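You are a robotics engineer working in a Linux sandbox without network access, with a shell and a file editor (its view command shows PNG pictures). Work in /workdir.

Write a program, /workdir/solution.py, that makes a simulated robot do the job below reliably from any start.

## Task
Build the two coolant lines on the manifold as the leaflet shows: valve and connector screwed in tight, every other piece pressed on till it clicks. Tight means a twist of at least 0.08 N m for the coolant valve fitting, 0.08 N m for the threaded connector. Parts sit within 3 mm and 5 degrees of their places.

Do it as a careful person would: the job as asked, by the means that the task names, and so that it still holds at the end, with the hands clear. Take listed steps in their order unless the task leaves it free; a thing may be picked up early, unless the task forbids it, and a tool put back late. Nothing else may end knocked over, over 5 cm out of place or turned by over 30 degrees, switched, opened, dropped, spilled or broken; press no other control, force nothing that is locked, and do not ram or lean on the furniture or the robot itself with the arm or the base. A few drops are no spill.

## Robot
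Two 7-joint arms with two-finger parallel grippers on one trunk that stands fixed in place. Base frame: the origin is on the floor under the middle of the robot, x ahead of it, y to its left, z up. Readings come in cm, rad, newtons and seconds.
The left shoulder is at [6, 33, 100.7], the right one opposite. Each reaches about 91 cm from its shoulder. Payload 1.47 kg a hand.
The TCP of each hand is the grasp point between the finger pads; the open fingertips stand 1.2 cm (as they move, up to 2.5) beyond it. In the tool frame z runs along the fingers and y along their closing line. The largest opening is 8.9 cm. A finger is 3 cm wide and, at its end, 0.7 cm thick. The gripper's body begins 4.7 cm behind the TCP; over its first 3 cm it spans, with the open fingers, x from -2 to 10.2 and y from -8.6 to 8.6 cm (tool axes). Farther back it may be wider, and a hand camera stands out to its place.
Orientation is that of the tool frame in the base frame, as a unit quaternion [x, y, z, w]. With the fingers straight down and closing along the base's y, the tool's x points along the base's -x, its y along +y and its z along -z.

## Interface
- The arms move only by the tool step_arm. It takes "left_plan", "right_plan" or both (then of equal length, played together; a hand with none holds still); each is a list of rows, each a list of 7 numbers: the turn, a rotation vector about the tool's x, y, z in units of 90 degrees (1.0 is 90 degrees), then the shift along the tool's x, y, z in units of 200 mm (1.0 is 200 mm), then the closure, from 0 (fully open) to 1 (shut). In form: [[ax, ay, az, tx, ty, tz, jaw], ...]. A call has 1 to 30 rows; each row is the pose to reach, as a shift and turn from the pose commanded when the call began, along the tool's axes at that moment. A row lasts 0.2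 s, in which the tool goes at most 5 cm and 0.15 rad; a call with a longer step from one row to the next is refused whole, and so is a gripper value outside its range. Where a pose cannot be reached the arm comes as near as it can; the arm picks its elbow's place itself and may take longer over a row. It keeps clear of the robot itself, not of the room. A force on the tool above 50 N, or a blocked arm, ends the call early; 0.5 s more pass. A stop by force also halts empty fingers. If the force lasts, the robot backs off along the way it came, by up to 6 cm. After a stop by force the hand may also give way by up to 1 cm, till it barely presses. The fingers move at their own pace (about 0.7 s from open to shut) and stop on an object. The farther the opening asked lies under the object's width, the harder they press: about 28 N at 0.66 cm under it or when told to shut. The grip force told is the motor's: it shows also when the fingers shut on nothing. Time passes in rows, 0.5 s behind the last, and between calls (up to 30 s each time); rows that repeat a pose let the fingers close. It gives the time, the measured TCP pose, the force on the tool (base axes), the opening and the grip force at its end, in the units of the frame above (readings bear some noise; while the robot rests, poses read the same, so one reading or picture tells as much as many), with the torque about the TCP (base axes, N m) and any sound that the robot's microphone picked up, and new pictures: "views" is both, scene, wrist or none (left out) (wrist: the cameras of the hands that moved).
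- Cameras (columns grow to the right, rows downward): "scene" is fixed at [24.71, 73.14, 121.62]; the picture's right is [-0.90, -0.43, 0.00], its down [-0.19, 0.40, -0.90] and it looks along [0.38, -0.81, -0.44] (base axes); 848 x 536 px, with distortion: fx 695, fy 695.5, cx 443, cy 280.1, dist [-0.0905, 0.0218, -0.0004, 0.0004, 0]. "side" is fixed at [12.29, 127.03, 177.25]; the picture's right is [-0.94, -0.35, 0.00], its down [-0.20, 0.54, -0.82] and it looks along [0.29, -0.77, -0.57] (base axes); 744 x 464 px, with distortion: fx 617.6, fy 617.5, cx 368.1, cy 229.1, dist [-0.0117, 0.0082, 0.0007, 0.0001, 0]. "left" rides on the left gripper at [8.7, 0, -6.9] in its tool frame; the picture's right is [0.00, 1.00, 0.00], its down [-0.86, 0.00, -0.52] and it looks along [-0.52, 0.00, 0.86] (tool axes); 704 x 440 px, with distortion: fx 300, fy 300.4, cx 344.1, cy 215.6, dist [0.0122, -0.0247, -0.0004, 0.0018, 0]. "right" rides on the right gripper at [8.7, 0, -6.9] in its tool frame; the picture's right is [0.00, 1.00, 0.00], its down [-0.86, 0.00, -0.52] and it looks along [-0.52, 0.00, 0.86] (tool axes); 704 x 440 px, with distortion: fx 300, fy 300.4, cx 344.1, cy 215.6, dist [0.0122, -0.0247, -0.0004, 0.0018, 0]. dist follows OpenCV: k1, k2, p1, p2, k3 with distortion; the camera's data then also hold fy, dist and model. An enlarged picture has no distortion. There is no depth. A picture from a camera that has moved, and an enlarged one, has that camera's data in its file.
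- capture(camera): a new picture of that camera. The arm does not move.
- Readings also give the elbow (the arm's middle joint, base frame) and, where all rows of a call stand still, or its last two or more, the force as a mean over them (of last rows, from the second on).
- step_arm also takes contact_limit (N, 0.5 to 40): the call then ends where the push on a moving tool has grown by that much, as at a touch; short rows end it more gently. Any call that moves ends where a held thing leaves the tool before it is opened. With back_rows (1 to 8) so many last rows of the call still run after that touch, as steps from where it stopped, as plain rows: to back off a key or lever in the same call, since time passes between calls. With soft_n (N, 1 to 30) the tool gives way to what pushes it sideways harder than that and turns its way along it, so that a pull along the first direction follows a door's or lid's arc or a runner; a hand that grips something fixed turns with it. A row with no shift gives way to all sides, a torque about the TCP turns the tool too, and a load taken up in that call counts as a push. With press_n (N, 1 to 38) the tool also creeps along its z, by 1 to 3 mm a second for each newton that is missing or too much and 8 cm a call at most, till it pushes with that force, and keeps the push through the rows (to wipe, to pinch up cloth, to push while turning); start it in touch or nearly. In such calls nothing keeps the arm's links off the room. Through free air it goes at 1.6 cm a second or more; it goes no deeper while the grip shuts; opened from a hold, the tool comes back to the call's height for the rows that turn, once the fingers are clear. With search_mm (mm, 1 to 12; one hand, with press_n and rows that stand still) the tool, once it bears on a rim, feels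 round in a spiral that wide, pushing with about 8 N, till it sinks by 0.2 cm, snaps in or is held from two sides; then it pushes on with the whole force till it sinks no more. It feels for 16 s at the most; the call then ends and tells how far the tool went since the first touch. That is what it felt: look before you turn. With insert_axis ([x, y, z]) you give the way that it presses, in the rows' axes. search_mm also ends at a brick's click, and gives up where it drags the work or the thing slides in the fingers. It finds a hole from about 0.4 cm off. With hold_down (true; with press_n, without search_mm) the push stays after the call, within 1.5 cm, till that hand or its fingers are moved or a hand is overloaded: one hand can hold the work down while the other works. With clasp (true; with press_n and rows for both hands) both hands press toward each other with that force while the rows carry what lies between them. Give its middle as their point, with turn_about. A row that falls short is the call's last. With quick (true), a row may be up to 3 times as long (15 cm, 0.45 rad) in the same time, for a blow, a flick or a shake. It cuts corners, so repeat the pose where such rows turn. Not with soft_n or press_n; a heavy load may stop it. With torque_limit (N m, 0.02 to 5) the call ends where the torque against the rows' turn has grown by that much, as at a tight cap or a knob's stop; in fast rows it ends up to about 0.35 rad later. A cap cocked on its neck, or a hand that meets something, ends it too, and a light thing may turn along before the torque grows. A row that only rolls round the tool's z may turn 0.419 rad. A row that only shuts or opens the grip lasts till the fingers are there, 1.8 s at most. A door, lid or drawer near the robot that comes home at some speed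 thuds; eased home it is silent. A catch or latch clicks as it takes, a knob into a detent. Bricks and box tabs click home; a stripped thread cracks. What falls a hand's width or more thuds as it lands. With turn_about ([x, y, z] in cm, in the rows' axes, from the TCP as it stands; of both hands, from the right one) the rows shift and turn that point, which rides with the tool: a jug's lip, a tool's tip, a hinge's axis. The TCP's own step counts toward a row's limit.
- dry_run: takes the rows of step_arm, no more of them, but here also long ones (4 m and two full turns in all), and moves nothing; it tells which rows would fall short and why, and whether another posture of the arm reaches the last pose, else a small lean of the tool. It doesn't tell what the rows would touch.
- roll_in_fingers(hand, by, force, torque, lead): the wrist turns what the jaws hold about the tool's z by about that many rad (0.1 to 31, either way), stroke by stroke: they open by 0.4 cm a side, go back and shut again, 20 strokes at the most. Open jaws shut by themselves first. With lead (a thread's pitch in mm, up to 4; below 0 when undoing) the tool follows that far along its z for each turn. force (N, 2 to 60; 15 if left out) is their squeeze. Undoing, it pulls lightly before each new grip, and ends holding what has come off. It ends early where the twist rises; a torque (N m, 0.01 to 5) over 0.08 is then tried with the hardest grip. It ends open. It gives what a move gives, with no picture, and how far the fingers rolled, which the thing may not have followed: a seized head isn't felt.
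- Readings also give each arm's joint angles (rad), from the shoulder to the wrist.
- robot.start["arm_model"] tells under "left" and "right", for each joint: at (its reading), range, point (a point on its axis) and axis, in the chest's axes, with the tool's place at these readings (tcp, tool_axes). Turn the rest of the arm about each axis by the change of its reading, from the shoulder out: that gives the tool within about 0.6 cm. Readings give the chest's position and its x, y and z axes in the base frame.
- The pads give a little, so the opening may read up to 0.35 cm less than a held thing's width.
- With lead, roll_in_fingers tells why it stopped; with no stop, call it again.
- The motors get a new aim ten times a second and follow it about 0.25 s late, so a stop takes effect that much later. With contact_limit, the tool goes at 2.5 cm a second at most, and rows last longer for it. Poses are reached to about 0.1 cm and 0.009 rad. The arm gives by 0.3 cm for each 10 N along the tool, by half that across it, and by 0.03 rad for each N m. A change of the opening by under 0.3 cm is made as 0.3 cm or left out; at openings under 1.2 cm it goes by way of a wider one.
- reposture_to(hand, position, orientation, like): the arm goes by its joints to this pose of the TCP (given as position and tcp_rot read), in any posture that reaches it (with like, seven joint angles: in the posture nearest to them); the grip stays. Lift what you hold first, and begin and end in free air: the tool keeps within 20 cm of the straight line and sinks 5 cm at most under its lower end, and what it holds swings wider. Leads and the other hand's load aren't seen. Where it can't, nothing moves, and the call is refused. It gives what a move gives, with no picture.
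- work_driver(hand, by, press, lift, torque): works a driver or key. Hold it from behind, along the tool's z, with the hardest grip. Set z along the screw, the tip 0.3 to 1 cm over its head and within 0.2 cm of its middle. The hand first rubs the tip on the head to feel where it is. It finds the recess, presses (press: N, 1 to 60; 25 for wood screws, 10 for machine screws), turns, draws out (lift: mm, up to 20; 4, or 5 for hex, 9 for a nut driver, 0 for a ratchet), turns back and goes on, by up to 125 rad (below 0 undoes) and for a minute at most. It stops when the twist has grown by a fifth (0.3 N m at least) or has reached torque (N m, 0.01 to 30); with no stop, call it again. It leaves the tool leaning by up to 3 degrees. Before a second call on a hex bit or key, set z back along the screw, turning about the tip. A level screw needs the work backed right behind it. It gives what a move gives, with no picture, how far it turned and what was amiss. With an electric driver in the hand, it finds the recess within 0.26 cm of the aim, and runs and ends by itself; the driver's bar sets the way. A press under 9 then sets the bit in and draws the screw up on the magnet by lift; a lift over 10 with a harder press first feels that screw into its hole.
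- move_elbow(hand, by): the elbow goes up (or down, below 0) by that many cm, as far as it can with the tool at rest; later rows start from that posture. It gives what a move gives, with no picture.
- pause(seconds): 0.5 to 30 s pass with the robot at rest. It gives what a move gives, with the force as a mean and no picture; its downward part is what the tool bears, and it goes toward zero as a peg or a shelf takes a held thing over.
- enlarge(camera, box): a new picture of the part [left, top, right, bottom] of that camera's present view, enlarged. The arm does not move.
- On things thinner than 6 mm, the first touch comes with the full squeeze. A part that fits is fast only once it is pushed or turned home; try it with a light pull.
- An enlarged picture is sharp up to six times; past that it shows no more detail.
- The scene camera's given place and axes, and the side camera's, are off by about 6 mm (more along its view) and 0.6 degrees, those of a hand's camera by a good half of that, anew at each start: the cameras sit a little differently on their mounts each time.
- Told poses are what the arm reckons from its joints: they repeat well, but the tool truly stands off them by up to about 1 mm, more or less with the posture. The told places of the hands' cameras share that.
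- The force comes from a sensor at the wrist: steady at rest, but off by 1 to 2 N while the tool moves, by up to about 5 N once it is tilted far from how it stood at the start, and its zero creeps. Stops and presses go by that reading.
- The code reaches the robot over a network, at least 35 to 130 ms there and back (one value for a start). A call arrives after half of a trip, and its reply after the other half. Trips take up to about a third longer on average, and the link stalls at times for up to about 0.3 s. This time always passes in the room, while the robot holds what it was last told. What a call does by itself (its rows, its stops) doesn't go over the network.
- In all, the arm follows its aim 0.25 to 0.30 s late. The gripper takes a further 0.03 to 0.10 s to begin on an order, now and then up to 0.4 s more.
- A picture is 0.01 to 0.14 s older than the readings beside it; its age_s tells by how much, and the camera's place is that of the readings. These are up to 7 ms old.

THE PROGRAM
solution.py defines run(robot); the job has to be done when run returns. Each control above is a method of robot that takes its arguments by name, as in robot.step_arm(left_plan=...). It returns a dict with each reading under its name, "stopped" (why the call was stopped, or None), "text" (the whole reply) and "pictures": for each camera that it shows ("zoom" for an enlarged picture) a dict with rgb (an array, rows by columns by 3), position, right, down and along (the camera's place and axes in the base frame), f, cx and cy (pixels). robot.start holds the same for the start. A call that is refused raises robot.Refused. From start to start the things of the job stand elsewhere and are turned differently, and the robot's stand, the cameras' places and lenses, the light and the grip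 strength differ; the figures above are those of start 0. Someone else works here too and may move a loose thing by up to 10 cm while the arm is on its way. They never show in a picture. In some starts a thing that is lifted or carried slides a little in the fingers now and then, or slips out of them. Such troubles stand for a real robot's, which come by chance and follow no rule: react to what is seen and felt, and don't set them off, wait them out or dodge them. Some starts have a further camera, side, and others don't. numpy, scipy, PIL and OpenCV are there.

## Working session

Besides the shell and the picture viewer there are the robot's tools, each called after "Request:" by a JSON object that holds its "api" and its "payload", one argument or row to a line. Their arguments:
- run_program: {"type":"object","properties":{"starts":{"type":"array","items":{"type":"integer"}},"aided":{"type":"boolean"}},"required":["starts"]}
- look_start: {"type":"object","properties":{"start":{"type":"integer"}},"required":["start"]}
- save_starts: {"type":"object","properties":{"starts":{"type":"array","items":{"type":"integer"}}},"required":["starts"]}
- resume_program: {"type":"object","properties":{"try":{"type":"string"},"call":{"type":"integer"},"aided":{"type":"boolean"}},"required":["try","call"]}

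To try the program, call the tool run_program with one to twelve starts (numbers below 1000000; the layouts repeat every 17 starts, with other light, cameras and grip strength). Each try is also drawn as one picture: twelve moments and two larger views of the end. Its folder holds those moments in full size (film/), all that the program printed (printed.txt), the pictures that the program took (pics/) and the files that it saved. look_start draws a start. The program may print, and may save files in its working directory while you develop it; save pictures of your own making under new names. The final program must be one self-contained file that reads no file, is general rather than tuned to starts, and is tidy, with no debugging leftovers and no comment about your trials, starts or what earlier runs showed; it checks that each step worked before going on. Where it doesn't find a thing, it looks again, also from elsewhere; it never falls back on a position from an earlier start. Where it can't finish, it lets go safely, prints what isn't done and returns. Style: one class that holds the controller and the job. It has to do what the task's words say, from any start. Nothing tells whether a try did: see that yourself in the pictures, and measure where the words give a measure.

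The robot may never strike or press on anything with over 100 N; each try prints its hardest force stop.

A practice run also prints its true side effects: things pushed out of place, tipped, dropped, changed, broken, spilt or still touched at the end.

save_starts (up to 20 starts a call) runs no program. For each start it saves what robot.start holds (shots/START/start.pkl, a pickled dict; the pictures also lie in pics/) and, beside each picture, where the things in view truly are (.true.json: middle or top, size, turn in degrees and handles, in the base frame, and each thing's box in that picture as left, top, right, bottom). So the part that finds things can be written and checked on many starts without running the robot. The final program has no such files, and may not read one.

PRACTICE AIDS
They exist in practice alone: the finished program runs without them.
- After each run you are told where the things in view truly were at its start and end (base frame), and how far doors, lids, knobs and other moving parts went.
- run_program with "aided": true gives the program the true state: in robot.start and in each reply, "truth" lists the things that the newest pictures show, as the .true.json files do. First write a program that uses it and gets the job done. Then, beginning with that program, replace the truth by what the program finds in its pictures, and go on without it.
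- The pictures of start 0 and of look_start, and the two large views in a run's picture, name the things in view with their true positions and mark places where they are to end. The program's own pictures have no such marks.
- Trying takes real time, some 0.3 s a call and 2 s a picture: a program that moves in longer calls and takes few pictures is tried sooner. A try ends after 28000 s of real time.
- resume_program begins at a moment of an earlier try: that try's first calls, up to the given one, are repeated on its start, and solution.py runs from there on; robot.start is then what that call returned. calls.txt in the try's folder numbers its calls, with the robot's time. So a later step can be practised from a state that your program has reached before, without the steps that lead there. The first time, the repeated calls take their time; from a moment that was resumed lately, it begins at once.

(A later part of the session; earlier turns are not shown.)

```bash
cd /workdir; cat src/a_core.py src/b_view.py src/c_parts.py
```

```text
"""Builds the two coolant lines on the manifold.

Lengths are in cm and poses are 4 x 4 matrices. Once the manifold is found, things are placed in the bench frame:
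its origin is on the bench top under the manifold's middle, x points to the inlet (the back), y to the valve's port.
A part's frame has its origin in the middle of its foot, z toward its top and x along its wide side.
"""
from functools import lru_cache
from itertools import product
from types import SimpleNamespace

import cv2
import numpy as np
from scipy.optimize import least_squares
from scipy.spatial import ConvexHull
from scipy.spatial.transform import Rotation

X, Y, Z = np.eye(3)
HANDS = ("left", "right")


class Record(SimpleNamespace):
    """Named values that belong together; a record equals only itself."""
    __eq__, __ne__, __hash__ = object.__eq__, object.__ne__, object.__hash__


# ---------------------------------------------------------------- geometry

def unit(v):
    v = np.asarray(v, float)
    return v / np.maximum(np.linalg.norm(v, axis=-1, keepdims=True), 1e-9)


def length(v):
    return np.linalg.norm(v, axis=-1)


def rot_y(angle):
    c, s, o = np.cos(angle), np.sin(angle), np.zeros_like(angle, float)
    return np.stack([c, o, s, o, o + 1, o, -s, o, c], -1).reshape(np.shape(angle) + (3, 3))


def rot_z(angle):
    c, s, o = np.cos(angle), np.sin(angle), np.zeros_like(angle, float)
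    return np.stack([c, -s, o, s, c, o, o, o, o + 1], -1).reshape(np.shape(angle) + (3, 3))


def rot(vector):
    return Rotation.from_rotvec(vector).as_matrix()


def rot_vector(matrix):
    return Rotation.from_matrix(matrix).as_rotvec()


def yaw_of(frame):
    return np.arctan2(frame[1, 0], frame[0, 0])


def pose(turn=np.eye(3), place=(0, 0, 0)):
    turn, place = np.asarray(turn, float), np.asarray(place, float)
    out = np.zeros(np.broadcast_shapes(turn.shape[:-2], place.shape[:-1]) + (4, 4))
    out[..., :3, :3], out[..., :3, 3], out[..., 3, 3] = turn, place, 1
    return out


def shifted(frame, shift):
    return pose(frame[..., :3, :3], frame[..., :3, 3] + shift)


def turned(frame, turn, pivot):
    return pose(turn @ frame[:3, :3], pivot + turn @ (frame[:3, 3] - pivot))


def inverse(frame):
    return np.linalg.inv(frame)


def carry(frame, points):
    """Points given in a frame (or in each of a stack of frames), in the frame's parent."""
    points = np.asarray(points, float)
    origin = frame[..., :3, 3] if points.ndim == 1 else frame[..., None, :3, 3]
    return points @ np.swapaxes(frame[..., :3, :3], -1, -2) + origin


def angle_between(a, b):
    return np.arccos(np.clip((unit(a) * unit(b)).sum(-1), -1, 1))


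def box_points(low, high, step):
    """Points on the faces of a box."""
    ticks = [np.linspace(a, b, int(np.ceil((b - a) / step)) + 1) for a, b in zip(low, high)]
    grid = np.stack(np.meshgrid(*ticks), -1).reshape(-1, 3)
    return grid[(np.isclose(grid, low) | np.isclose(grid, high)).any(1)]


# ---------------------------------------------------------------- the arms and hands

WIDEST = 8.9
PAD_HALF, PAD_LENGTH, PAD_THICK = 1.5, 4.0, 0.7
CAMERA = pose(np.array([[0, 1, 0], [-0.856, 0, -0.517], [-0.517, 0, 0.856]]).T, (8.7, 0, -6.9))
TOOL_DOWN = np.diag([1.0, -1.0, -1.0])
ARM_RADIUS = 6.5
HAND_BALLS = np.array([(0, 0, -10), (5, 0, -8), (0, 0, -2)])
PLATFORM_FRONT, PLATFORM_TOP = 22.0, 75.0


def fingertip(opening):
    """How far the fingertips stand beyond the TCP."""
    return float(np.interp(opening, [0, 3.2, 4.4, 5.5, 7.2, 8.9], [2.45, 2.45, 2.33, 2.15, 1.77, 1.2]))


@lru_cache(maxsize=None)
def hand_points(opening):
    """Points on the fingers and on the rest of the hand, in the tool frame."""
    side, tip = opening / 2, fingertip(opening)
    finger = np.vstack([box_points((-PAD_HALF, side, tip - PAD_LENGTH), (PAD_HALF, side + PAD_THICK, tip), 0.5),
                        box_points((-0.9, side + 0.9, tip - PAD_LENGTH), (0.9, side + 1.25, tip - 0.9), 0.6)])
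    joints = [(side + 0.3, -4.7), (side + 0.3, tip - 4.5), (side + 1.5, tip - 4.4), (side + 4.8, tip - 6.8),
              (side + 4.4, tip - 9)]
    link = np.array([(x, y, z) for a, b in zip(joints, joints[1:]) for y, z in np.linspace(a, b, 4)
                     for x in (-1.2, 0, 1.2)])
    body = np.vstack([link, link * [1, -1, 1], box_points((-2.4, -5.2, -8), (2.4, 5.2, -4.7), 1.7),
                      box_points((-3.7, -5.2, -15), (3.7, 5.2, -9), 2.1), box_points((-5.8, -2, -12), (-3, 2, -8.2), 2),
                      box_points((7.2, -1.6, -10.1), (11, 1.6, -6.3), 1.9), np.linspace((4, 0, -12), (7, 0, -9.5), 3)])
    return np.vstack([finger, finger * [1, -1, 1]]), body


def arm_geometry(start, hand):
    """The arm's links, found by turning the told joints back to zero."""
    model, chest = start["arm_model"][hand], pose(np.array(start["chest axes"]).T, start["chest position"])
    frame, points, axes = chest, [], []
    for reading, point, axis in zip(model["at"], np.array(model["point"]), unit(model["axis"])):
        points.append(carry(frame, point))
        axes.append(frame[:3, :3] @ axis)
        frame = frame @ turned(pose(), rot(-reading * axis), point)
    tool = frame @ pose(np.array(model["tool_axes"]).T, model["tcp"])
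    upper, fore = (points[3] - points[0]) * [1, 0, 1], (points[5] - points[3]) * [1, 0, 1]
    return Record(shoulder=points[0], upper=upper, fore=fore, last=(tool[:3, 3] - points[5]) * [1, 0, 1],
                  sign=np.sign([axis[2 - i % 2] for i, axis in enumerate(axes)]), tool=np.round(tool[:3, :3]),
                  straight=np.arctan2(upper[0], upper[2]) - np.arctan2(fore[0], fore[2]),
                  limits=np.array(model["range"]).T)


def forward(arm, joints):
    """The tool's pose and the centres of balls that cover the arm (the elbow first), for each set of joints."""
    q = np.moveaxis(np.asarray(joints, float) * arm.sign, -1, 0)
    upper = rot_z(q[0]) @ rot_y(q[1]) @ rot_z(q[2])
    fore = upper @ rot_y(q[3])
    last = fore @ rot_z(q[4]) @ rot_y(q[5])
    elbow = arm.shoulder + upper @ arm.upper
    wrist = elbow + fore @ arm.fore
    balls = [elbow] + [elbow + fore @ (arm.fore * [1, 1, share]) for share in (0.2, 0.45, 0.7, 0.85, 1)]
    balls += [wrist + last @ (arm.last * [1, 1, share]) for share in (0, 0.25)]
    return pose(last @ rot_z(q[6]) @ arm.tool, wrist + last @ arm.last), np.stack(balls, -2)


def postures(arm, tool, finer=None):
    """Joint sets that put the tool at a pose, in closed form for a range of angles of the last joint."""
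    q7 = np.linspace(-2.9, 2.9, 117) if finer is None else finer
    last = tool[:3, :3] @ arm.tool.T @ rot_z(-q7)
    span = tool[:3, 3] - last @ arm.last - arm.shoulder
    a, b = length(arm.upper), length(arm.fore)
    cosine = (length(span) ** 2 - a * a - b * b) / (2 * a * b)
    q4 = arm.straight + np.arccos(np.clip(cosine, -1, 1))
    folded = arm.upper + rot_y(q4) @ arm.fore
    slant, span = np.arctan2(folded[:, 0], folded[:, 2]), unit(span)
    along = (last[:, :, 1] * span).sum(1)
    across = unit(last[:, :, 1] - along[:, None] * span)
    swivel = -along / np.tan(q4 - slant) / np.sqrt(np.maximum(1 - along ** 2, 1e-9))
    ok = (abs(cosine) < 0.96) & (abs(swivel) < 1)
    if finer is None and 0 < ok.sum() < 30:
        return postures(arm, tool, (q7[ok, None] + [-0.025, -0.0125, 0, 0.0125]).ravel())
    q7, last, q4, slant, span, across, swivel = (v[ok] for v in (q7, last, q4, slant, span, across, swivel[:, None]))
    found = []
    for side, flip in product((1, -1), (1, -1)):
        normal = swivel * across + side * np.sqrt(1 - swivel ** 2) * np.cross(span, across)
        upper = np.stack([normal, np.cross(span, normal), span], -1) @ rot_y(-slant)
        wrist = np.swapaxes(upper @ rot_y(q4), 1, 2) @ last
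        found.append(np.stack([np.arctan2(flip * upper[:, 1, 2], flip * upper[:, 0, 2]),
                               flip * np.arccos(np.clip(upper[:, 2, 2], -1, 1)),
                               np.arctan2(flip * upper[:, 2, 1], -flip * upper[:, 2, 0]), q4,
                               np.arctan2(-wrist[:, 0, 1], wrist[:, 1, 1]),
                               np.arctan2(-wrist[:, 2, 0], wrist[:, 2, 2]), q7], -1))
    joints = np.concatenate(found) * arm.sign
    allowed = ((joints > arm.limits[0] + 0.14) & (joints < arm.limits[1] - 0.14)).all(1)
    return joints[allowed & (joints[:, 1] * arm.sign[1] > -0.9) & (abs(joints[:, 2]) < 0.7)]


def strain(arm, joints):
    """How awkward postures are: twisted, near a joint's end, stretched out or with too many axes in line."""
    room = np.minimum(joints - arm.limits[0], arm.limits[1] - joints)
    bend = joints[..., 3] * arm.sign[3] - arm.straight
    return (5 * (np.maximum(0, 0.6 - room) ** 2).sum(-1) + 8 * np.maximum(0, 0.75 - bend) ** 2
            + joints ** 2 @ [0, 0, 0.5, 0, 0.3, 0, 0.04] + 1.5 * np.exp(-(joints[..., 1] ** 2 + joints[..., 5] ** 2) / 0.25))


def steer(arm, joints, tools, rounds=8):
    """Joint sets near the given ones that come as near to the tool poses as they can."""
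    joints = np.array(joints, float)
    for _ in range(rounds):
        now = forward(arm, joints[:, None] + np.vstack([np.zeros(7), 1e-4 * np.eye(7)]))[0]
        turn = tools[:, None, :3, :3] @ np.swapaxes(now[..., :3, :3], -1, -2)
        miss = np.concatenate([(tools[:, None, :3, 3] - now[..., :3, 3]) / 15,
                               rot_vector(turn.reshape(-1, 3, 3)).reshape(-1, 8, 3)], -1)
        slope = (miss[:, :1] - miss[:, 1:]) / 1e-4
        step = (slope @ np.linalg.solve(np.swapaxes(slope, 1, 2) @ slope + 0.004 * np.eye(6), miss[:, 0, :, None]))[..., 0]
        joints += step * 0.25 / np.maximum(0.25, abs(step).max(1, keepdims=True))
        joints = np.clip(joints, arm.limits[0] + 0.1, arm.limits[1] - 0.1)
        joints[:, 3] = arm.sign[3] * np.maximum(joints[:, 3] * arm.sign[3], arm.straight + 0.25)
    return joints


def homing(arm, joints, goal, places, shares):
    """The postures on a way toward a goal posture, with the TCP at these places as these shares of it are done.

    An arm that is led by its tool moves its joints as little as it can, so it ends with its elbow elsewhere. Each
    turn of the tool is chosen from the posture that the arm then has, so that the wrist bends the goal's way.
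    """
    way = [joints]
    for place, before, share in zip(places[1:], shares, shares[1:]):
        wish = way[-1] + (goal - way[-1]) * (share - before) / max(1 - before, 1e-6)
        wish[:4] = steer(arm, wish[None], pose(forward(arm, wish)[0][:3, :3], place)[None], 2)[0, :4]
        turn = rot_vector(forward(arm, goal)[0][:3, :3] @ forward(arm, wish)[0][:3, :3].T)
        tool = pose(rot(turn * np.clip(3 * share - 2, 0, 1) ** 2) @ forward(arm, wish)[0][:3, :3], place)
        way.append(steer(arm, way[-1][None], tool[None], 3)[0])
    way.append(steer(arm, way[-1][None], forward(arm, goal)[0][None])[0])
    return np.array(way)


def apart(a, b):
    """The distance and the angle between poses."""
    cosine = ((a[..., :3, :3] * b[..., :3, :3]).sum((-1, -2)) - 1) / 2
    return length((a - b)[..., :3, 3]), np.arccos(np.clip(cosine, -1, 1))


def in_strides(arm, way):
    """A way of postures taken anew, so that the tool goes in even strides of at most 2.5 cm and 0.11 rad."""
    way = np.vstack([np.linspace(a, b, 4, endpoint=False) for a, b in zip(way, way[1:])] + [way[-1]])
    tools = forward(arm, way)[0]
    distance, angle = apart(tools[:-1], tools[1:])
    effort = np.cumsum([0, *np.max([distance / 2.5, angle / 0.11, abs(np.diff(way, axis=0)).max(1) / 0.15], 0) + 1e-6])
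    at = np.linspace(0, effort[-1], int(effort[-1]) + 2)
    return np.stack([np.interp(at, effort, column) for column in way.T], -1)


# ---------------------------------------------------------------- pictures

def white_of(rgb):
    """The camera's colour cast and brightness, from the grey of floor and walls and the green of the bench."""
    pixels = cv2.GaussianBlur(rgb.astype(np.float32), (0, 0), 1.5)[::4, ::4].reshape(-1, 3)
    pixels, white = pixels[pixels.mean(1) > 50], np.ones(3)
    for tolerance in (0.25, 0.12, 0.06, 0.06):
        seen = pixels / white
        grey = pixels[np.ptp(seen, axis=1) < tolerance * seen.mean(1)]
        white = np.median(grey / grey.mean(1, keepdims=True), 0) if len(grey) else white
    seen = pixels / white
    bench = seen[is_bench(seen), 1]
    return white * np.median(bench if len(bench) else seen[:, 1]) / 100


def is_bench(rgb):
    r, g, b = np.moveaxis(rgb, -1, 0)
    return (g > 1.075 * r) & (g > 1.055 * b) & (g < 1.4 * r)


def is_teal(rgb):
    r, g, b = np.moveaxis(rgb, -1, 0)
    return (b > 1.2 * r) & (g > 1.1 * r) & (b > g) & (b < 1.35 * g)


def is_grey(rgb, darkest, lightest):
    light = rgb.mean(-1)
    return (np.ptp(rgb, axis=-1) < 0.1 * light + 3) & (light > darkest) & (light < lightest) & ~is_bench(rgb)


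def project(view, points):
    seen = carry(view.to_camera, points)
    return view.centre + view.focal * seen[..., :2] / np.maximum(seen[..., 2:], 0.5)


def rays(view, pixels):
    """The directions in which pixels look, with a depth of one."""
    flat = (np.asarray(pixels, float) - view.centre) / view.focal
    return np.concatenate([flat, np.ones_like(flat[..., :1])], -1) @ view.to_camera[:3, :3]


def on_level(view, pixels, height):
    ray = rays(view, pixels)
    return view.eye + ray * (height - view.eye[2]) / np.minimum(ray[..., 2:], -1e-3)


def sample(view, image, points):
    """An image's values where a grid of points appears in it; zero outside."""
    at = project(view, points).astype(np.float32)
    return cv2.remap(np.asarray(image, np.float32), at[..., 0], at[..., 1], cv2.INTER_LINEAR)


def mounted(view, mount):
    """Sets a view's camera from its told pose and the mount's error: a turn, a shift and a zoom."""
    camera = view.told @ pose(rot(mount[:3]), mount[3:6])
    view.eye, view.to_camera, view.focal = camera[:3, 3], inverse(camera), view.told_focal * (1 + mount[6])
    return view


def make_view(picture, white, mount, opening, bench):
    rgb, focal, centre = picture["rgb"], picture["f"], np.array([picture["cx"], picture["cy"]])
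    if "dist" in picture:
        lens = np.array([[focal, 0, centre[0]], [0, focal, centre[1]], [0, 0, 1]])
        rgb = cv2.undistort(rgb, lens, np.array(picture["dist"], float))
    axes = rot(rot_vector(np.array([picture["right"], picture["down"], picture["along"]]).T))
    view = mounted(Record(rgb=(rgb / white).astype(np.float32), told=inverse(bench) @ pose(axes, picture["position"]),
                          told_focal=focal, centre=centre, paints={}), mount)
    view.soft = cv2.GaussianBlur(view.rgb, (0, 0), 0.9)
    hidden = np.zeros(rgb.shape[:2], np.uint8)
    side, tip = opening / 2, fingertip(opening)
    for sign in (1, -1):
        for low, high in (((-1.8, side - 0.25, tip - 4.5), (1.8, side + 1.5, tip + 0.3)),
                          ((-1.8, side - 0.25, -5), (1.8, side + 3.5, tip - 3.7))):
            corners = carry(view.told @ inverse(CAMERA), np.array(list(product(*zip(low, high)))) * [1, sign, 1])
            cv2.fillConvexPoly(hidden, cv2.convexHull(project(view, corners).astype(np.int32)), 1)
    view.open = hidden == 0
    return view


# ---------------------------------------------------------------- the manifold

BASE_HALF, BASE_TOP = (3.5, 7.0), 1.2
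BLOCK_HALF, BLOCK_TOP = (1.7, 5.5), 3.6
INLET_REACH = 3.9
PORTS, PORT_RADIUS = np.array([(0, 3.6, BLOCK_TOP), (0, -3.6, BLOCK_TOP)]), 0.68
SCREWS = np.array([(x, y, 1.25) for x in (-2.7, 2.7) for y in (-6.1, 6.1)])


def find_manifold(views, near=None):
    """The bench frame that best shows a steel block on a teal base on the green bench, and how well it does.

    With a frame given as near, that one is only made more exact.
    """
    def outline(half, height):
        points = box_points((-half[0], -half[1], -9), (half[0], half[1], 9), 1.5)
        return points[points[:, 2] == 0] + height * Z

    marks = [box_points((-1.3, -5.1, BLOCK_TOP), (1.3, 5.1, BLOCK_TOP), 1.5), outline((3.0, 6.6), BASE_TOP),
             outline((4.4, 7.9), 0)]
    maps = [[cv2.GaussianBlur((mask & view.open).astype(np.float32), (0, 0), 1)
             for mask in (is_grey(view.soft, 85, 300), is_teal(view.soft), is_bench(view.soft))] for view in views]

    def best_of(frames):
        score = 1.0
        for i, points in enumerate(marks):
            points = carry(frames, points)
            score = score * (sum(sample(view, images[i], points).mean(1) for view, images in zip(views, maps))
                             / (sum(sample(view, view.open, points).mean(1) for view in views) + 0.3)) ** (1 / 3)
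        return score.max(), frames[score.argmax()]

    found = [] if near is None else [best_of(near[None])]
    for view, (steel, teal, _) in zip(views, maps if near is None else ()):
        spots = np.argwhere((steel[::3, ::3] > 0.8) & (cv2.blur(teal, (41, 41))[::3, ::3] > 0.12))[:, ::-1] * 3
        spots = spots[::len(spots) // 200 + 1]
        for height in np.arange(61, 90, 4.0) if len(spots) else ():
            places = on_level(view, spots, height + BLOCK_TOP) - BLOCK_TOP * Z
            headings = np.arctan2(places[:, 1], places[:, 0]) + np.radians(np.arange(-80, 81, 10))[:, None]
            found.append(best_of(pose(rot_z(headings), places).reshape(-1, 4, 4)))
    if not found:
        return None, 0.0
    score, best = max(found, key=lambda entry: entry[0])
    steps = np.array(list(product(range(-2, 3), range(-2, 3), range(-2, 3), (-1, 0, 1))))
    for size in (1.6, 0.8, 0.4, 0.2):
        score, best = best_of(pose(rot_z(0.07 * size * steps[:, 3]) @ best[:3, :3], best[:3, 3] + size * steps[:, :3]))
    return best, score


def find_marks(view, bench, reach):
    """The manifold's screws and ports in a view, as pairs of a bench-frame point and a pixel."""
    step = 0.035
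    ticks = step * np.arange(-int((reach + 0.9) / step), int((reach + 0.9) / step) + 1)
    patch = np.stack(np.meshgrid(ticks, ticks, [0.0]), -1)[:, :, 0]
    radius = np.hypot(*np.meshgrid(*[step * np.arange(-24, 25)] * 2))
    screw = np.interp(radius, [0.19, 0.25, 0.42, 0.48], [-0.5, 1, 1, 0])[7:-7, 7:-7].astype(np.float32)
    rim = np.exp(-((radius - PORT_RADIUS) / 0.05) ** 2).astype(np.float32)
    marks = []
    for point in np.vstack([SCREWS, PORTS]):
        grid = carry(bench, point + patch)
        image = sample(view, view.rgb.mean(-1), grid)
        if point[2] == BLOCK_TOP:
            image = cv2.GaussianBlur(image, (0, 0), 0.8)
            image = np.minimum(np.hypot(*np.gradient(image)), 4).astype(np.float32)
        template = rim if point[2] == BLOCK_TOP else screw
        match = cv2.matchTemplate(image, template, cv2.TM_CCOEFF_NORMED)
        _, best, _, (column, row) = cv2.minMaxLoc(match)
        place = grid[row + len(template) // 2, column + len(template) // 2]
        if best > (0.4 if point[2] == BLOCK_TOP else 0.72) and sample(view, view.open, place[None, None])[0, 0] > 0.9:
            marks.append((point, project(view, place)))
    return marks


def calibrate(views, bench):
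    """The bench frame and the error of the camera's mount that agree with all views, and how many marks do."""
    def unpack(values):
        return bench @ pose(rot_z(values[3]), values[:3]), values[4:]

    def misses(values, marks):
        frame, mount = unpack(values)
        out = []
        for view, seen in zip(views, marks):
            mounted(view, mount)
            for point, pixel in seen:
                point = carry(frame, point)
                out.append((project(view, point) - pixel) * length(point - view.eye) / view.focal)
        return np.concatenate([*out, mount * [3, 3, 3, 0.1, 0.1, 0.1, 5]])

    values = np.zeros(11)
    for reach in (1.4, 0.4):
        marks = [find_marks(view, unpack(values)[0], reach) for view in views]
        for scale in (0.3, 0.05):
            values = least_squares(misses, values, args=(marks,), loss="cauchy", f_scale=scale, x_scale="jac").x
        left = length(misses(values, marks)[:-7].reshape(-1, 2))
    return *unpack(values), int((left < 0.12).sum())


# ---------------------------------------------------------------- the parts

def lathe(profile, sides=28, at=0.0):
    angles = np.arange(sides) * 2 * np.pi / sides
    return np.array([(at + r * np.cos(a), r * np.sin(a), z) for z, r in profile for a in angles])


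def ball(top, at=0.0):
    return lathe([(top - 0.6 + 0.75 * np.sin(a), 0.75 * np.cos(a)) for a in np.linspace(-0.927, 0.927, 9)], 20, at)


def tube(begin, end):
    knob = lathe([(0.56 * np.sin(a), 0.56 * np.cos(a)) for a in np.linspace(-1.2, 1.2, 5)], 12)[:, [0, 2, 1]]
    return np.vstack([knob + (begin[0], 0, begin[1]), knob + (end[0], 0, end[1])])


def hose(beads):
    return [piece + 1.7 * i * Z for i in range(beads) for piece in (lathe([(0, 1), (0.82, 1), (1.58, 0.46)]), ball(2.6))]


def skin_of(piece):
    """Points a finger's margin apart all over a convex piece."""
    corners = piece[ConvexHull(piece).simplices]
    shares = np.array([(i, j, 12 - i - j) for i in range(13) for j in range(13 - i)]) / 12
    points = (shares @ corners).reshape(-1, 3)
    return points[np.unique(np.round(points / 0.14), axis=0, return_index=True)[1]]


def make_shape(name, colour, pieces, waist, crown=None, lie=90, wide=False, swivels=False, extra=(), nips=()):
    """A part as convex pieces.

    The waist lists the heights at which pads hold it for fitting. Nips are lesser places to take it by, as a point
    and a width along x. The crown is the fingertips' height and the width along y when it is taken from above.
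    Lie is how far it is tipped when it lies on its side. A part that swivels can still be aimed once it is on.
    """
    points = np.vstack(pieces)
    ends, height = np.cumsum([len(piece) for piece in pieces]), points[:, 2].max()
    return Record(name=name, colour=colour, points=points, pieces=list(zip([0, *ends], ends)), height=height,
                  middle=height / 2 * Z, radius=length(points - height / 2 * Z).max(), waist=np.outer(waist, Z),
                  crown=crown or (height - 1.25, 1.45), lie=np.radians(lie), wide=wide, swivels=swivels, nips=nips,
                  skin=np.vstack([skin_of(piece) for piece in [*pieces, *extra]]))


THREAD = [lathe([(0, 0.61), (0.9, 0.61)]), lathe([(0.9, 1.1), (2.1, 1.1)], 6)]
HANDLE = box_points((-0.35, -2.1, 2.25), (0.35, -1.45, 3.9), 0.35)
LEVER = np.vstack([box_points((-0.24, -2.04, 2.3), (0.24, -1.48, 3.86), 0.12),
                   lathe([(-1.15, 0.43), (-1.3, 0.43), (-1.45, 0.43)], 16)[:, [0, 2, 1]] + 3.08 * Z])
MOUTH = [lathe([(3.08, 0.3), (3.6, 0.26)], 12, at) for at in (-1.42, 1.42)]
FORK = [piece for s in (1, -1)
        for piece in (tube((0, 1.54), (1.88 * s, 2.28)), tube((2 * s, 2.47), (2 * s, 3.3)), ball(4.5, 2 * s))]
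BEAD_WAISTS = (1.7 * np.arange(4)[:, None] + [0.1, 0.4, 0.7]).ravel()
VALVE = make_shape("valve", "orange", THREAD + [lathe([(2.1, 0.92), (2.38, 1.1), (3.67, 1.1), (4.24, 0.59)]), ball(5.4)],
                   (2.5, 2.8, 3.1, 3.4, 3.65), extra=[HANDLE], nips=[((0, 0, 1.5), 2.2)])
CONNECTOR = make_shape("connector", "orange", THREAD + [lathe([(2.1, 0.59), (2.6, 0.59)]), ball(3.6)],
                       (1.0, 1.25, 1.5, 1.75, 2.0), nips=[((0, 0, 3.0), 1.5)])
SHORT_HOSE = make_shape("short hose", "blue", hose(2), BEAD_WAISTS[:6], nips=[((0, 0, 3.7), 1.5)])
LONG_HOSE = make_shape("long hose", "blue", hose(4), BEAD_WAISTS)
BRANCH = make_shape("branch", "orange", [lathe([(0, 1), (0.9, 1), (1.5, 0.62)])] + FORK, (3.9,), (1.7, 1.12), 95,
                    wide=True, nips=[((0, 0, 0.45), 2.0), ((2, 0, 3.9), 1.5), ((-2, 0, 3.9), 1.5)])
ROUND_NOZZLE = make_shape("round nozzle", "orange", [lathe([(0, 1), (0.8, 1), (3.2, 0.36)])], (0.1, 0.3, 0.5, 0.7),
                          (2.3, 1.15), 106, swivels=True)
FLAT_NOZZLE = make_shape("flat nozzle", "orange",
                         [lathe([(0, 1.02), (0.86, 0.99)]), np.vstack([lathe([(0.86, 0.93)]), *MOUTH])],
                         (0.15, 0.3, 0.45, 0.6, 0.75), (2.8, 0.92), 105, wide=True, swivels=True)

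SOCKET_DEPTH, JOINT, SEATED = 0.9, 0.3 * Z, 0.15
THREAD_DEPTH, LEAD_IN = 0.9, 0.5
THREAD_TURNS, THREAD_PITCH_MM = 3, 1.4


def leaflet_steps():
    """The parts in the leaflet's order, each with its finished pose and the step whose part carries it."""
    steps = []
    for shape, under, offset in ((VALVE, None, PORTS[0]), (CONNECTOR, None, PORTS[1]), (SHORT_HOSE, 1, 0 * Y),
                                 (BRANCH, 2, 0 * Y), (ROUND_NOZZLE, 3, -2 * Y), (ROUND_NOZZLE, 3, 2 * Y),
                                 (LONG_HOSE, 0, 0 * Y), (FLAT_NOZZLE, 6, 0 * Y)):
        below = None if under is None else steps[under]
        foot = offset + (below.frame[:3, 3] + (below.shape.height - SOCKET_DEPTH) * Z if below else -THREAD_DEPTH * Z)
        steps.append(Record(shape=shape, frame=pose(rot_z(-np.pi / 2), foot), below=below, part=None,
                            fast=False, done=False))
    return steps


def middle_of(part):
    return carry(part.frame, part.shape.middle)


def distance_between(part, other):
    return length(middle_of(part) - middle_of(other))


def lying(shape, heading):
    """The turn of a part that lies on its side with its top toward a heading."""
    return rot_z(heading + np.pi / 2) @ rot(shape.lie * X)
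```

```bash
cd /workdir; cat src/d_fit.py src/e_map.py
```

```text
# ---------------------------------------------------------------- fitting parts to their outlines

def paint(view, colour):
    """Where a view shows orange or blue plastic, and points along that area's outline."""
    if colour not in view.paints:
        r, g, b = np.moveaxis(view.soft, -1, 0)
        if colour == "orange":
            strength, pure = r - 1.15 * g, (g < 0.63 * r) & (b < 0.55 * r) & (g - b < 0.45 * (r - b)) & (r > 25)
        else:
            strength, pure = b - 1.15 * r, (r < 0.62 * b) & (g - r < 0.54 * (b - r)) & (b > 20)
        near = disc(3)
        level = cv2.GaussianBlur(cv2.dilate(strength, near) + cv2.erode(strength, near), (0, 0), 1.5) / 2
        pure = cv2.morphologyEx(pure.astype(np.uint8), cv2.MORPH_OPEN, disc(1))
        mask = (cv2.erode(pure, disc(2)) > 0) | (cv2.dilate(pure, disc(2)) > 0) & (strength > level)
        mask = cv2.GaussianBlur(mask.astype(np.float32), (0, 0), 1.0)
        loops = cv2.findContours((mask > 0.5).astype(np.uint8), cv2.RETR_LIST, cv2.CHAIN_APPROX_NONE)[0]
        loops = [loop[:, 0] for loop in loops if len(loop) > 30] + [np.zeros((0, 2), int)]
        stride = max(1, int(view.focal / 250))
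        steps = np.concatenate([length(np.roll(loop, -stride, 0) - loop)[::stride] for loop in loops])
        x, y = np.concatenate([loop[::stride] for loop in loops]).T
        slope = np.stack(np.gradient(mask)[::-1], -1)[y, x]
        normals = -unit(slope)
        pixels = np.stack([x, y], -1) + normals * ((mask[y, x] - 0.5) / np.maximum(length(slope), 0.2))[:, None]
        whole = cv2.erode(view.open.astype(np.uint8), disc(3), borderValue=0)[y, x] > 0
        view.paints[colour] = Record(mask=mask, pixels=pixels[whole], normals=normals[whole], steps=steps[whole])
    return view.paints[colour]


def hulls(shape, flat):
    """For each convex piece of a shape, the indices of the projected points on its outline."""
    flat = flat.astype(np.float32)
    return [cv2.convexHull(flat[low:high], returnPoints=False)[:, 0] + low for low, high in shape.pieces]


def silhouette(shape, flat, size):
    image = np.zeros(size, np.uint8)
    for hull in hulls(shape, flat):
        cv2.fillConvexPoly(image, np.round(flat[hull] * 16).astype(np.int32), 1, shift=4)
    return image


def gaps(shape, frame, view, pixels):
    """How far pixels lie outside a posed shape's outline, in cm; with the outline's points and normals there."""
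    points = carry(frame, shape.points)
    flat = project(view, points)
    loops = hulls(shape, flat)
    first, second = np.concatenate(loops), np.concatenate([np.append(loop[1:], loop[0]) for loop in loops])
    sizes = [len(loop) for loop in loops]
    edges = flat[second] - flat[first]
    normals = unit(edges[:, ::-1] * [1, -1])
    beyond = pixels @ normals.T - (flat[first] * normals).sum(1)
    piece = np.maximum.reduceat(beyond, np.cumsum([0] + sizes[:-1]), axis=1).argmin(1)
    edge = np.where(np.repeat(np.arange(len(sizes)), sizes) == piece[:, None], beyond, -np.inf).argmax(1)
    share = np.clip(((pixels - flat[first[edge]]) * edges[edge]).sum(1) / ((edges[edge] ** 2).sum(1) + 1e-9), 0, 1)
    spots = points[first[edge]] + share[:, None] * (points[second[edge]] - points[first[edge]])
    scale = carry(view.to_camera, spots)[:, 2] / view.focal
    return Record(gap=beyond[np.arange(len(edge)), edge] * scale, spots=spots, normals=normals[edge], scale=scale)


def evidence(shape, frame, views, others=(), reach=1.0):
    """The outline points of each view that lie near a posed shape and that other parts do not account for."""
    found = []
    middle = carry(frame, shape.middle)
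    for view in views:
        seen, depth = paint(view, shape.colour), carry(view.to_camera, middle)[2]
        near = np.flatnonzero(length(seen.pixels - project(view, middle)) * depth < 1.3 * (shape.radius + reach) * view.focal)
        if len(near):
            near = near[gaps(shape, frame, view, seen.pixels[near]).gap < reach]
        for other in others:
            if len(near) and length(other.frame[:3, 3] - middle) < 14:
                near = near[gaps(other.shape, other.frame, view, seen.pixels[near]).gap > 0.1]
        if len(near) > 10:
            thin = len(near) // 160 + 1
            near = near[::thin]
            found.append(Record(view=view, pixels=seen.pixels[near], normals=seen.normals[near],
                                steps=seen.steps[near] * thin))
    return found


def fit(shape, frame, found, spreads=(0.5, 0.4, 0.3, 0.2, 0.15, 0.1, 0.07, 0.07), hold=None):
    """Moves a shape onto outline points. Hold gives rows that a step from the first pose should keep at zero."""
    moved = np.zeros(6)
    for spread in spreads:
        middle = carry(frame, shape.middle)
        left, right = np.diag([0.05] * 3 + [0.15] * 3), np.zeros(6)
        if hold is not None:
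            left, right = left + hold.T @ hold, -hold.T @ hold @ moved
        for seen in found:
            view, at = seen.view, gaps(shape, frame, seen.view, seen.pixels)
            tilt = (at.normals * (seen.pixels - view.centre)).sum(1, keepdims=True) / view.focal
            push = np.hstack([at.normals, -tilt]) @ view.to_camera[:3, :3]
            rows = np.hstack([push, np.cross(at.spots - middle, push)])
            weight = (seen.steps * at.scale * np.maximum(0, (at.normals * seen.normals).sum(1)) ** 2
                      / (1 + (at.gap / spread) ** 2) ** 2 * 0.1 / (0.05 + at.scale))
            left, right = left + rows.T @ (rows * weight[:, None]), right + rows.T @ (weight * at.gap)
        step = np.linalg.solve(left, right)
        step /= max(1, length(step[:3]) / 0.7, length(step[3:]) / 0.3)
        frame, moved = shifted(turned(frame, rot(step[3:]), middle), step[:3]), moved + step
    return frame


def agreement(shape, frame, found):
    """The share of a posed shape's outline that the views confirm, less the outline that they show inside it.

    Each view may be off by a little.
    """
    shares = []
    for seen in found:
        view, at = seen.view, gaps(shape, frame, seen.view, seen.pixels)
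        flat = project(view, carry(frame, shape.points))
        zoom = 60 / np.ptp(flat, axis=0).max()
        image = silhouette(shape, (flat - flat.min(0)) * zoom + 2, (65, 65))
        loop = max(cv2.findContours(image, cv2.RETR_EXTERNAL, cv2.CHAIN_APPROX_NONE)[0], key=len)[:, 0]
        visible = cv2.remap(view.open.astype(np.float32), *((loop - 2) / zoom + flat.min(0)).T[:, None].astype(np.float32), 0).mean()
        slack, facing = 0.045 + 0.35 * at.scale, (at.normals * seen.normals).sum(1) > 0.6
        for _ in range(3):
            weighted = at.normals.T * seen.steps * at.scale * facing / (1 + (at.gap / 0.2) ** 2) ** 2
            at.gap -= at.normals @ np.linalg.solve(weighted @ at.normals + 1.5 * np.eye(2), weighted @ at.gap)
        along = np.exp(-(at.gap / slack) ** 2 / 2) * facing
        inside = np.clip(-at.gap / slack / 2 - 1, 0, 1)
        if visible > 0.6:
            shares.append(seen.steps @ (along - 0.4 * inside) * zoom / cv2.arcLength(loop, True) / visible)
    return float(np.mean(sorted(shares)[-3:])) if shares else 0.0


def coverage(shape, frame, view, heights=None):
    """The share of a posed shape's area that has its colour, as far as the fingers and a map leave it in view."""
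    area = (silhouette(shape, project(view, carry(frame, shape.points)), view.open.shape) > 0) & view.open
    if heights is not None:
        spots = on_level(view, np.argwhere(area)[:, None, ::-1], carry(frame, shape.middle)[2])
        area[area] = headroom(heights, spots + np.linspace(0.04, 0.6, 30)[:, None] * (view.eye - spots)) > 0
    return paint(view, shape.colour).mask[area].mean() if area.sum() > 50 else 1.0


def turn_to_handle(frame, views):
    """A valve's frame, rolled about its axis to where the views show the black handle."""
    rolls = np.radians(np.arange(0, 360, 2))
    points, middle = carry(frame @ pose(rot_z(rolls)), LEVER), carry(frame, 3 * Z)
    around = carry(frame, lathe([(height, 2.9) for height in (1.5, 3.3, 5.1)]))[None]
    score = 5 * np.minimum(0, points[..., 2].min(1) + 0.15)
    for view in views:
        orange = paint(view, "orange").mask
        plain = (sample(view, orange, around) < 0.1) & (sample(view, view.open, around) > 0.9)
        if plain.sum() > 30:
            tone = view.soft.mean(-1) + 2 * np.ptp(view.soft, axis=-1)
            dark = np.clip((1 - tone / min(0.85 * np.median(sample(view, tone, around)[plain]), 75)) / 0.15, -1, 1)
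            sight = unit(view.eye - middle)
            only_across = 30 * np.vstack([np.eye(6)[3:], [*sight, 0, 0, 0]])
            shift = (fit(VALVE, frame, evidence(VALVE, frame, [view], (), 0.3), (0.1, 0.05), only_across) - frame)[:3, 3]
            hidden = ((points - middle) @ sight < 0.3) * sample(view, orange, points + shift)
            seen = sample(view, dark * view.open, points + shift) * (1 - hidden)
            score = score + seen.mean(1) * min(1, view.focal / length(view.eye - middle) / 30)
    near = np.cos(rolls - rolls[score.argmax()]) > 0.8
    weight = near * np.maximum(0, score - score.max() + 0.15 * (score.max() - np.median(score)) + 1e-6)
    return frame @ pose(rot_z(np.angle(weight @ np.exp(1j * rolls))))


def refine(part, views, others, reach=0.5, hold=None):
    """Fits a part anew to the views, and tells how well they agree with it."""
    for spreads in ((reach, reach / 2, 0.2, 0.15), (0.15, 0.1, 0.07, 0.07, 0.05)):
        found = evidence(part.shape, part.frame, views, others, max(0.4, spreads[0]))
        part.frame = fit(part.shape, part.frame, found, spreads, hold)
        if part.shape is VALVE:
            part.frame = turn_to_handle(part.frame, views)
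    return agreement(part.shape, part.frame, found)


def unexplained(view, colour, parts):
    mask = paint(view, colour).mask.copy()
    for part in parts:
        flat = project(view, carry(part.frame, part.shape.points))
        if abs(flat).max() < 5000:
            mask[cv2.dilate(silhouette(part.shape, flat, mask.shape), disc(2)) > 0] = 0
    return mask


def guesses(shapes, view, mask, middle, radius):
    """Likely poses of shapes within one patch of colour, from sliding their outlines over it."""
    step = 0.15
    sight = unit(middle - view.eye)
    across = unit(np.cross(sight, view.to_camera[0, :3]))
    axes = np.array([across, np.cross(sight, across)])
    ticks = step * np.arange(-int((radius + 2) / step), int((radius + 2) / step) + 1)
    plane = middle + np.stack(np.meshgrid(ticks, ticks), -1) @ axes
    patch, out = sample(view, mask, plane), []
    for shape in shapes:
        half, ranked = int(shape.radius / step) + 5, []
        turns = [lying(shape, heading) for heading in np.radians(np.arange(0, 360, 10))]
        turns += [rot_z(heading) @ flip for flip in (np.eye(3), TOOL_DOWN)
                  for heading in np.radians(np.arange(0, 180, 20 if shape.wide else 180))]
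        for turn in turns:
            image = silhouette(shape, (shape.points - shape.middle) @ turn.T @ axes.T / step + half, (2 * half + 1,) * 2)
            inner, outer = image - 0.7 * cv2.erode(image, disc(2)), cv2.dilate(image, disc(2)) - image
            match = cv2.filter2D(patch, -1, inner / inner.sum() - outer / outer.sum(), borderType=cv2.BORDER_CONSTANT)
            _, score, _, (column, row) = cv2.minMaxLoc(match)
            ranked.append((score, turn, plane[row, column]))
        kept = []
        for score, turn, place in sorted(ranked, key=lambda entry: -entry[0]):
            if score > 0.33 and len(kept) < 3 and all(angle_between(turn[:, 2], old[:, 2]) > 0.6 for old in kept):
                kept.append(turn)
                height = middle[2] + abs(turn[2, 2]) * max(0, shape.height / 2 - 1.3)
                out.append(Record(shape=shape, frame=pose(turn, on_level(view, project(view, place), height) - turn @ shape.middle)))
    return out


def find_parts(views, area, wanted, known):
    """Finds the wanted shapes among the orange and blue patches on an area of the bench."""
    wanted, found = list(wanted), []
    level = FLOOR + 1.3 * Z
    visible = [flattened(view, view.open, 1.3) for view in views]
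    for colour, _ in product(("orange", "blue"), range(3)):
        shapes = list({shape.name: shape for shape in wanted if shape.colour == colour}.values())
        masks = [unexplained(view, colour, known + found) for view in views] if shapes else []
        painted = sum(flattened(view, mask, 1.3) * seen for view, mask, seen in zip(views, masks, visible))
        patches = cv2.morphologyEx((area & (painted > 0.3 * sum(visible) + 0.2)).astype(np.uint8), cv2.MORPH_OPEN, disc(2))
        count, labels = cv2.connectedComponents(cv2.dilate(patches, disc(2)))
        options = []
        for cells in (labels == label for label in range(1, count)):
            middle = level[cells].mean(0)
            steep = [seen[cells].mean() ** 2 * unit(view.eye - middle)[2] for view, seen in zip(views, visible)]
            best = int(np.argmax(steep))
            options += guesses(shapes, views[best], masks[best], middle, length(level[cells] - middle).max())
        for option in options:
            seen = evidence(option.shape, option.frame, views, known + found)
            option.frame = fit(option.shape, option.frame, seen)
            option.score = agreement(option.shape, option.frame, seen)
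        while options:
            options = [option for option in options if option.score > 0.42 and option.shape.name in [s.name for s in wanted]
                       and -0.7 < carry(option.frame, option.shape.points)[:, 2].min() < BLOCK_TOP + 0.6]
            if options:
                best = options.pop(int(np.argmax([(o.score - 0.35) * o.shape.radius ** 0.5 for o in options])))
                best.score = refine(best, views, known + found, 0.3)
                wanted.pop([shape.name for shape in wanted].index(best.shape.name))
                found.append(best)
            for option in options:
                if length(option.frame[:3, 3] - best.frame[:3, 3]) < 12:
                    option.score = agreement(option.shape, option.frame, evidence(option.shape, option.frame, views, known + found))
    return found


# ---------------------------------------------------------------- the height map of the bench

CELL = 0.2
CORNER = np.array([-30.0, -56.0])
FLOOR = np.stack(np.meshgrid(np.arange(-30, 40, CELL), np.arange(-56, 56, CELL), [0.0], indexing="ij"), -1)[:, :, 0]
BACK, BESIDE = FLOOR[..., 0], abs(FLOOR[..., 1])
FINGER_MARGINS = (0.0, 0.2, 0.4, 0.7)
LEAFLET_SLOPE = 2.7
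BOARD_TOP, BOARD_LIGHT = 1.0, (32, 118)
TALLEST, VOID = 10.5, -50.0
MANIFOLD_BOXES = (((-BASE_HALF[0], -BASE_HALF[1], 0), (*BASE_HALF, BASE_TOP)),
                  ((-BLOCK_HALF[0], -BLOCK_HALF[1], 0), (*BLOCK_HALF, BLOCK_TOP)),
                  ((0, -0.9, 0), (INLET_REACH, 0.9, BLOCK_TOP)))


def disc(radius):
    ticks = np.arange(-int(radius + 0.01), int(radius + 0.01) + 1)
    return (np.hypot(*np.meshgrid(ticks, ticks)) <= radius + 0.3).astype(np.uint8)


def spread(heights, radius):
    return cv2.dilate(heights.astype(np.float32), disc(radius / CELL))


def cells_of(points):
    cells = np.clip(((points[..., :2] - CORNER) / CELL + 0.5).astype(int), 0, np.array(BACK.shape) - 1)
    return cells[..., 0], cells[..., 1]


def headroom(heights, points):
    """The least height of each set of points over a map."""
    return (points[..., 2] - heights[cells_of(points)]).min(-1)


def flattened(view, image, level):
    """An image as it falls on a level plane, in the cells of the map."""
    cells = np.array([[0, CELL, CORNER[0]], [CELL, 0, CORNER[1]], [0, 0, level], [0, 0, 1]])
    lens = np.array([[view.focal, 0, view.centre[0]], [0, view.focal, view.centre[1]], [0, 0, 1]])
    return cv2.warpPerspective(image.astype(np.float32), lens @ view.to_camera[:3] @ cells, BACK.shape[::-1],
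                               flags=cv2.INTER_LINEAR | cv2.WARP_INVERSE_MAP)


def share_of(views, masks, level):
    """For each cell, the share of the views that see it in which it falls on their mask."""
    return (sum(flattened(view, mask & view.open, level) for view, mask in zip(views, masks))
            / (sum(flattened(view, view.open, level) for view in views) + 0.05))


def patches_of(mask):
    count, labels = cv2.connectedComponents(mask.astype(np.uint8))
    return [labels == label for label in range(1, count)]


def opened(mask, radius):
    return cv2.morphologyEx(mask.astype(np.uint8), cv2.MORPH_OPEN, disc(radius / CELL)) > 0


def bench_ends(views, bench):
    """How far the bench is seen to reach to the right and to the left."""
    along = np.arange(-90.0, 90.0)
    strip = carry(bench, np.stack(np.meshgrid(np.arange(-9.0, 20.0), along, [0.0]), -1)[:, :, 0])
    seen = np.max([sample(view, is_bench(view.soft) & view.open, strip) for view in views], 0)
    along = along[(seen > 0.9).sum(1) >= 3]
    return np.array([along.min(), along.max()])


def unmapped_bench():
    """What is assumed of a bench not yet looked at: low things all over it, and a leaflet at the back."""
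    return np.where(BACK < -16, VOID, np.maximum(np.where(BESIDE < 26, 6, TALLEST), (BACK - 14) * LEAFLET_SLOPE))


def find_boards(views, area):
    """The cells that flat dark boards cover."""
    dark = share_of(views, [is_grey(view.soft, *BOARD_LIGHT) for view in views], BOARD_TOP) > 0.65
    boards = np.zeros(BACK.shape, np.uint8)
    for patch in patches_of(opened(dark & area, 0.6)):
        box = cv2.minAreaRect(np.argwhere(patch)[:, ::-1].astype(np.float32))
        if patch.sum() * CELL ** 2 > 60 and patch.sum() > 0.6 * np.prod(box[1]):
            corners = cv2.boxPoints((box[0], np.add(box[1], 1), box[2]))
            cv2.fillConvexPoly(boards, np.round(corners * 16).astype(np.int32), 1, shift=4)
    return boards > 0


def covered(view, parts):
    """The pixels that parts cover in a view."""
    image = np.zeros(view.open.shape, np.uint8)
    for part in parts:
        points = carry(part.frame, part.shape.points)
        if carry(view.to_camera, points)[:, 2].min() > 3:
            image |= silhouette(part.shape, project(view, points), image.shape)
            if part.shape is VALVE:
                handle = project(view, carry(part.frame, HANDLE))
                cv2.fillConvexPoly(image, cv2.convexHull(handle.astype(np.int32)), 1)
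    return image


def carve(views, base, boards, parts):
    """For each cell, the level above which the views see past it to the bench, a board or the manifold."""
    floors = []
    for view in views:
        pixels = np.stack(np.indices(view.open.shape)[::-1], -1)
        on_board = spread(boards, 0.4)[cells_of(on_level(view, pixels, BOARD_TOP))] > 0
        light = np.minimum(view.soft.mean(-1), 255)
        even = abs(light / (cv2.medianBlur(light.astype(np.uint8), 31) + 1.0) - 1) < 0.15
        floor = (even & (is_bench(view.soft) | on_board & is_grey(view.soft, *BOARD_LIGHT))).astype(np.uint8)
        floor = cv2.morphologyEx(cv2.morphologyEx(floor, cv2.MORPH_OPEN, disc(2)), cv2.MORPH_CLOSE, disc(2))
        for low, high in MANIFOLD_BOXES:
            corners = box_points(np.subtract(low, 0.25), np.add(high, 0.25), 20)
            if carry(view.to_camera, corners)[:, 2].min() > 3:
                cv2.fillConvexPoly(floor, cv2.convexHull(project(view, corners).astype(np.int32)), 1)
        floors.append(floor & view.open)
    plastic = [cv2.dilate(covered(view, parts), disc(6)) for view in views]
    heights, below = base.copy(), 0.0
    for level in [*np.arange(0.25, 3.1, 0.25), *np.arange(3.5, TALLEST + 0.1, 0.7)]:
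        past = np.max([flattened(view, floor, below) for view, floor in zip(views, floors)], 0) > 0.5
        borne = below <= heights + 0.8 * (heights > 0)
        heights[borne & ~past & (share_of(views, plastic, below) < 0.45) & (level > base)] = level
        below = level
    things = np.where(heights > base + 0.3, heights, 0).astype(np.float32)
    return np.maximum(base, cv2.morphologyEx(things, cv2.MORPH_OPEN, disc(1)))


def cut_to_labels(views, heights, area):
    """Lowers the boxes in a map to the level at which the views agree on their white labels."""
    white = [is_grey(cv2.dilate(view.soft, disc(2)), 115, 500) for view in views]
    levels = np.arange(2.5, 8, 0.5)
    shares = np.array([share_of(views, white, level) for level in levels])
    for patch in patches_of(opened(area & (heights > 3), 2.5)):
        best = np.argmax((shares[:, patch] ** 4).sum(1) / (shares[:, patch].sum(1) + 1))
        box = spread(opened(patch & (shares[best] > 0.8), 1.0), 5.0) > 0
        heights = np.where(box, np.minimum(heights, levels[best] + 0.4), heights)
    return heights


def free_depth(views):
    """Where the bench's front edge lies and, all along the bench, where the things at its back begin."""
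    bare = opened(np.max([flattened(view, is_bench(view.soft) & view.open, 0) for view in views], 0) > 0.5, 0.6)
    front = BACK[np.argmax((bare & (BESIDE < 30)).sum(1) * CELL > 20), 0]
    reach = np.where(bare & (BACK < 20), BACK, 12).max(0, keepdims=True).astype(np.float32)
    return front, cv2.erode(cv2.morphologyEx(reach, cv2.MORPH_CLOSE, np.ones((1, 45))), np.ones((1, 15)))


def map_ground(views, front, back, parts):
    """The heights of the bare bench, boards and manifold, and of all that stands there besides the parts."""
    area = (BACK > front) & (BACK < back)
    boards = find_boards(views, area)
    base = boards * BOARD_TOP
    for low, high in MANIFOLD_BOXES:
        base[((FLOOR[..., :2] > np.subtract(low[:2], 0.05)) & (FLOOR[..., :2] < np.add(high[:2], 0.05))).all(-1)] = high[2]
    heights = cut_to_labels(views, carve(views, base, boards, parts), area)
    heights = np.where(BACK > back - 0.3, np.maximum(base, 0.4 + (BACK - back) * LEAFLET_SLOPE), heights)
    heights = np.where(BACK < front + 0.7, np.where(BACK < front - 0.5, VOID, base), heights)
    return heights.astype(np.float32)


def with_parts(ground, parts):
    heights = ground.astype(np.float32)
    for part in parts:
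        points = carry(part.frame, part.shape.skin)
        np.maximum.at(heights, cells_of(points), points[:, 2])
    return heights


def make_terrain(heights):
    """A height map, widened by the margins that fingers, hand and arm keep."""
    coarse = cv2.dilate(spread(heights, 0.5)[2::5, 2::5], disc(ARM_RADIUS / CELL / 5))
    return Record(fingers=[spread(heights, margin) for margin in FINGER_MARGINS], hand=spread(heights, 1.2),
                  passing=spread(heights, 2.2), arm=coarse.repeat(5, 0).repeat(5, 1))
```

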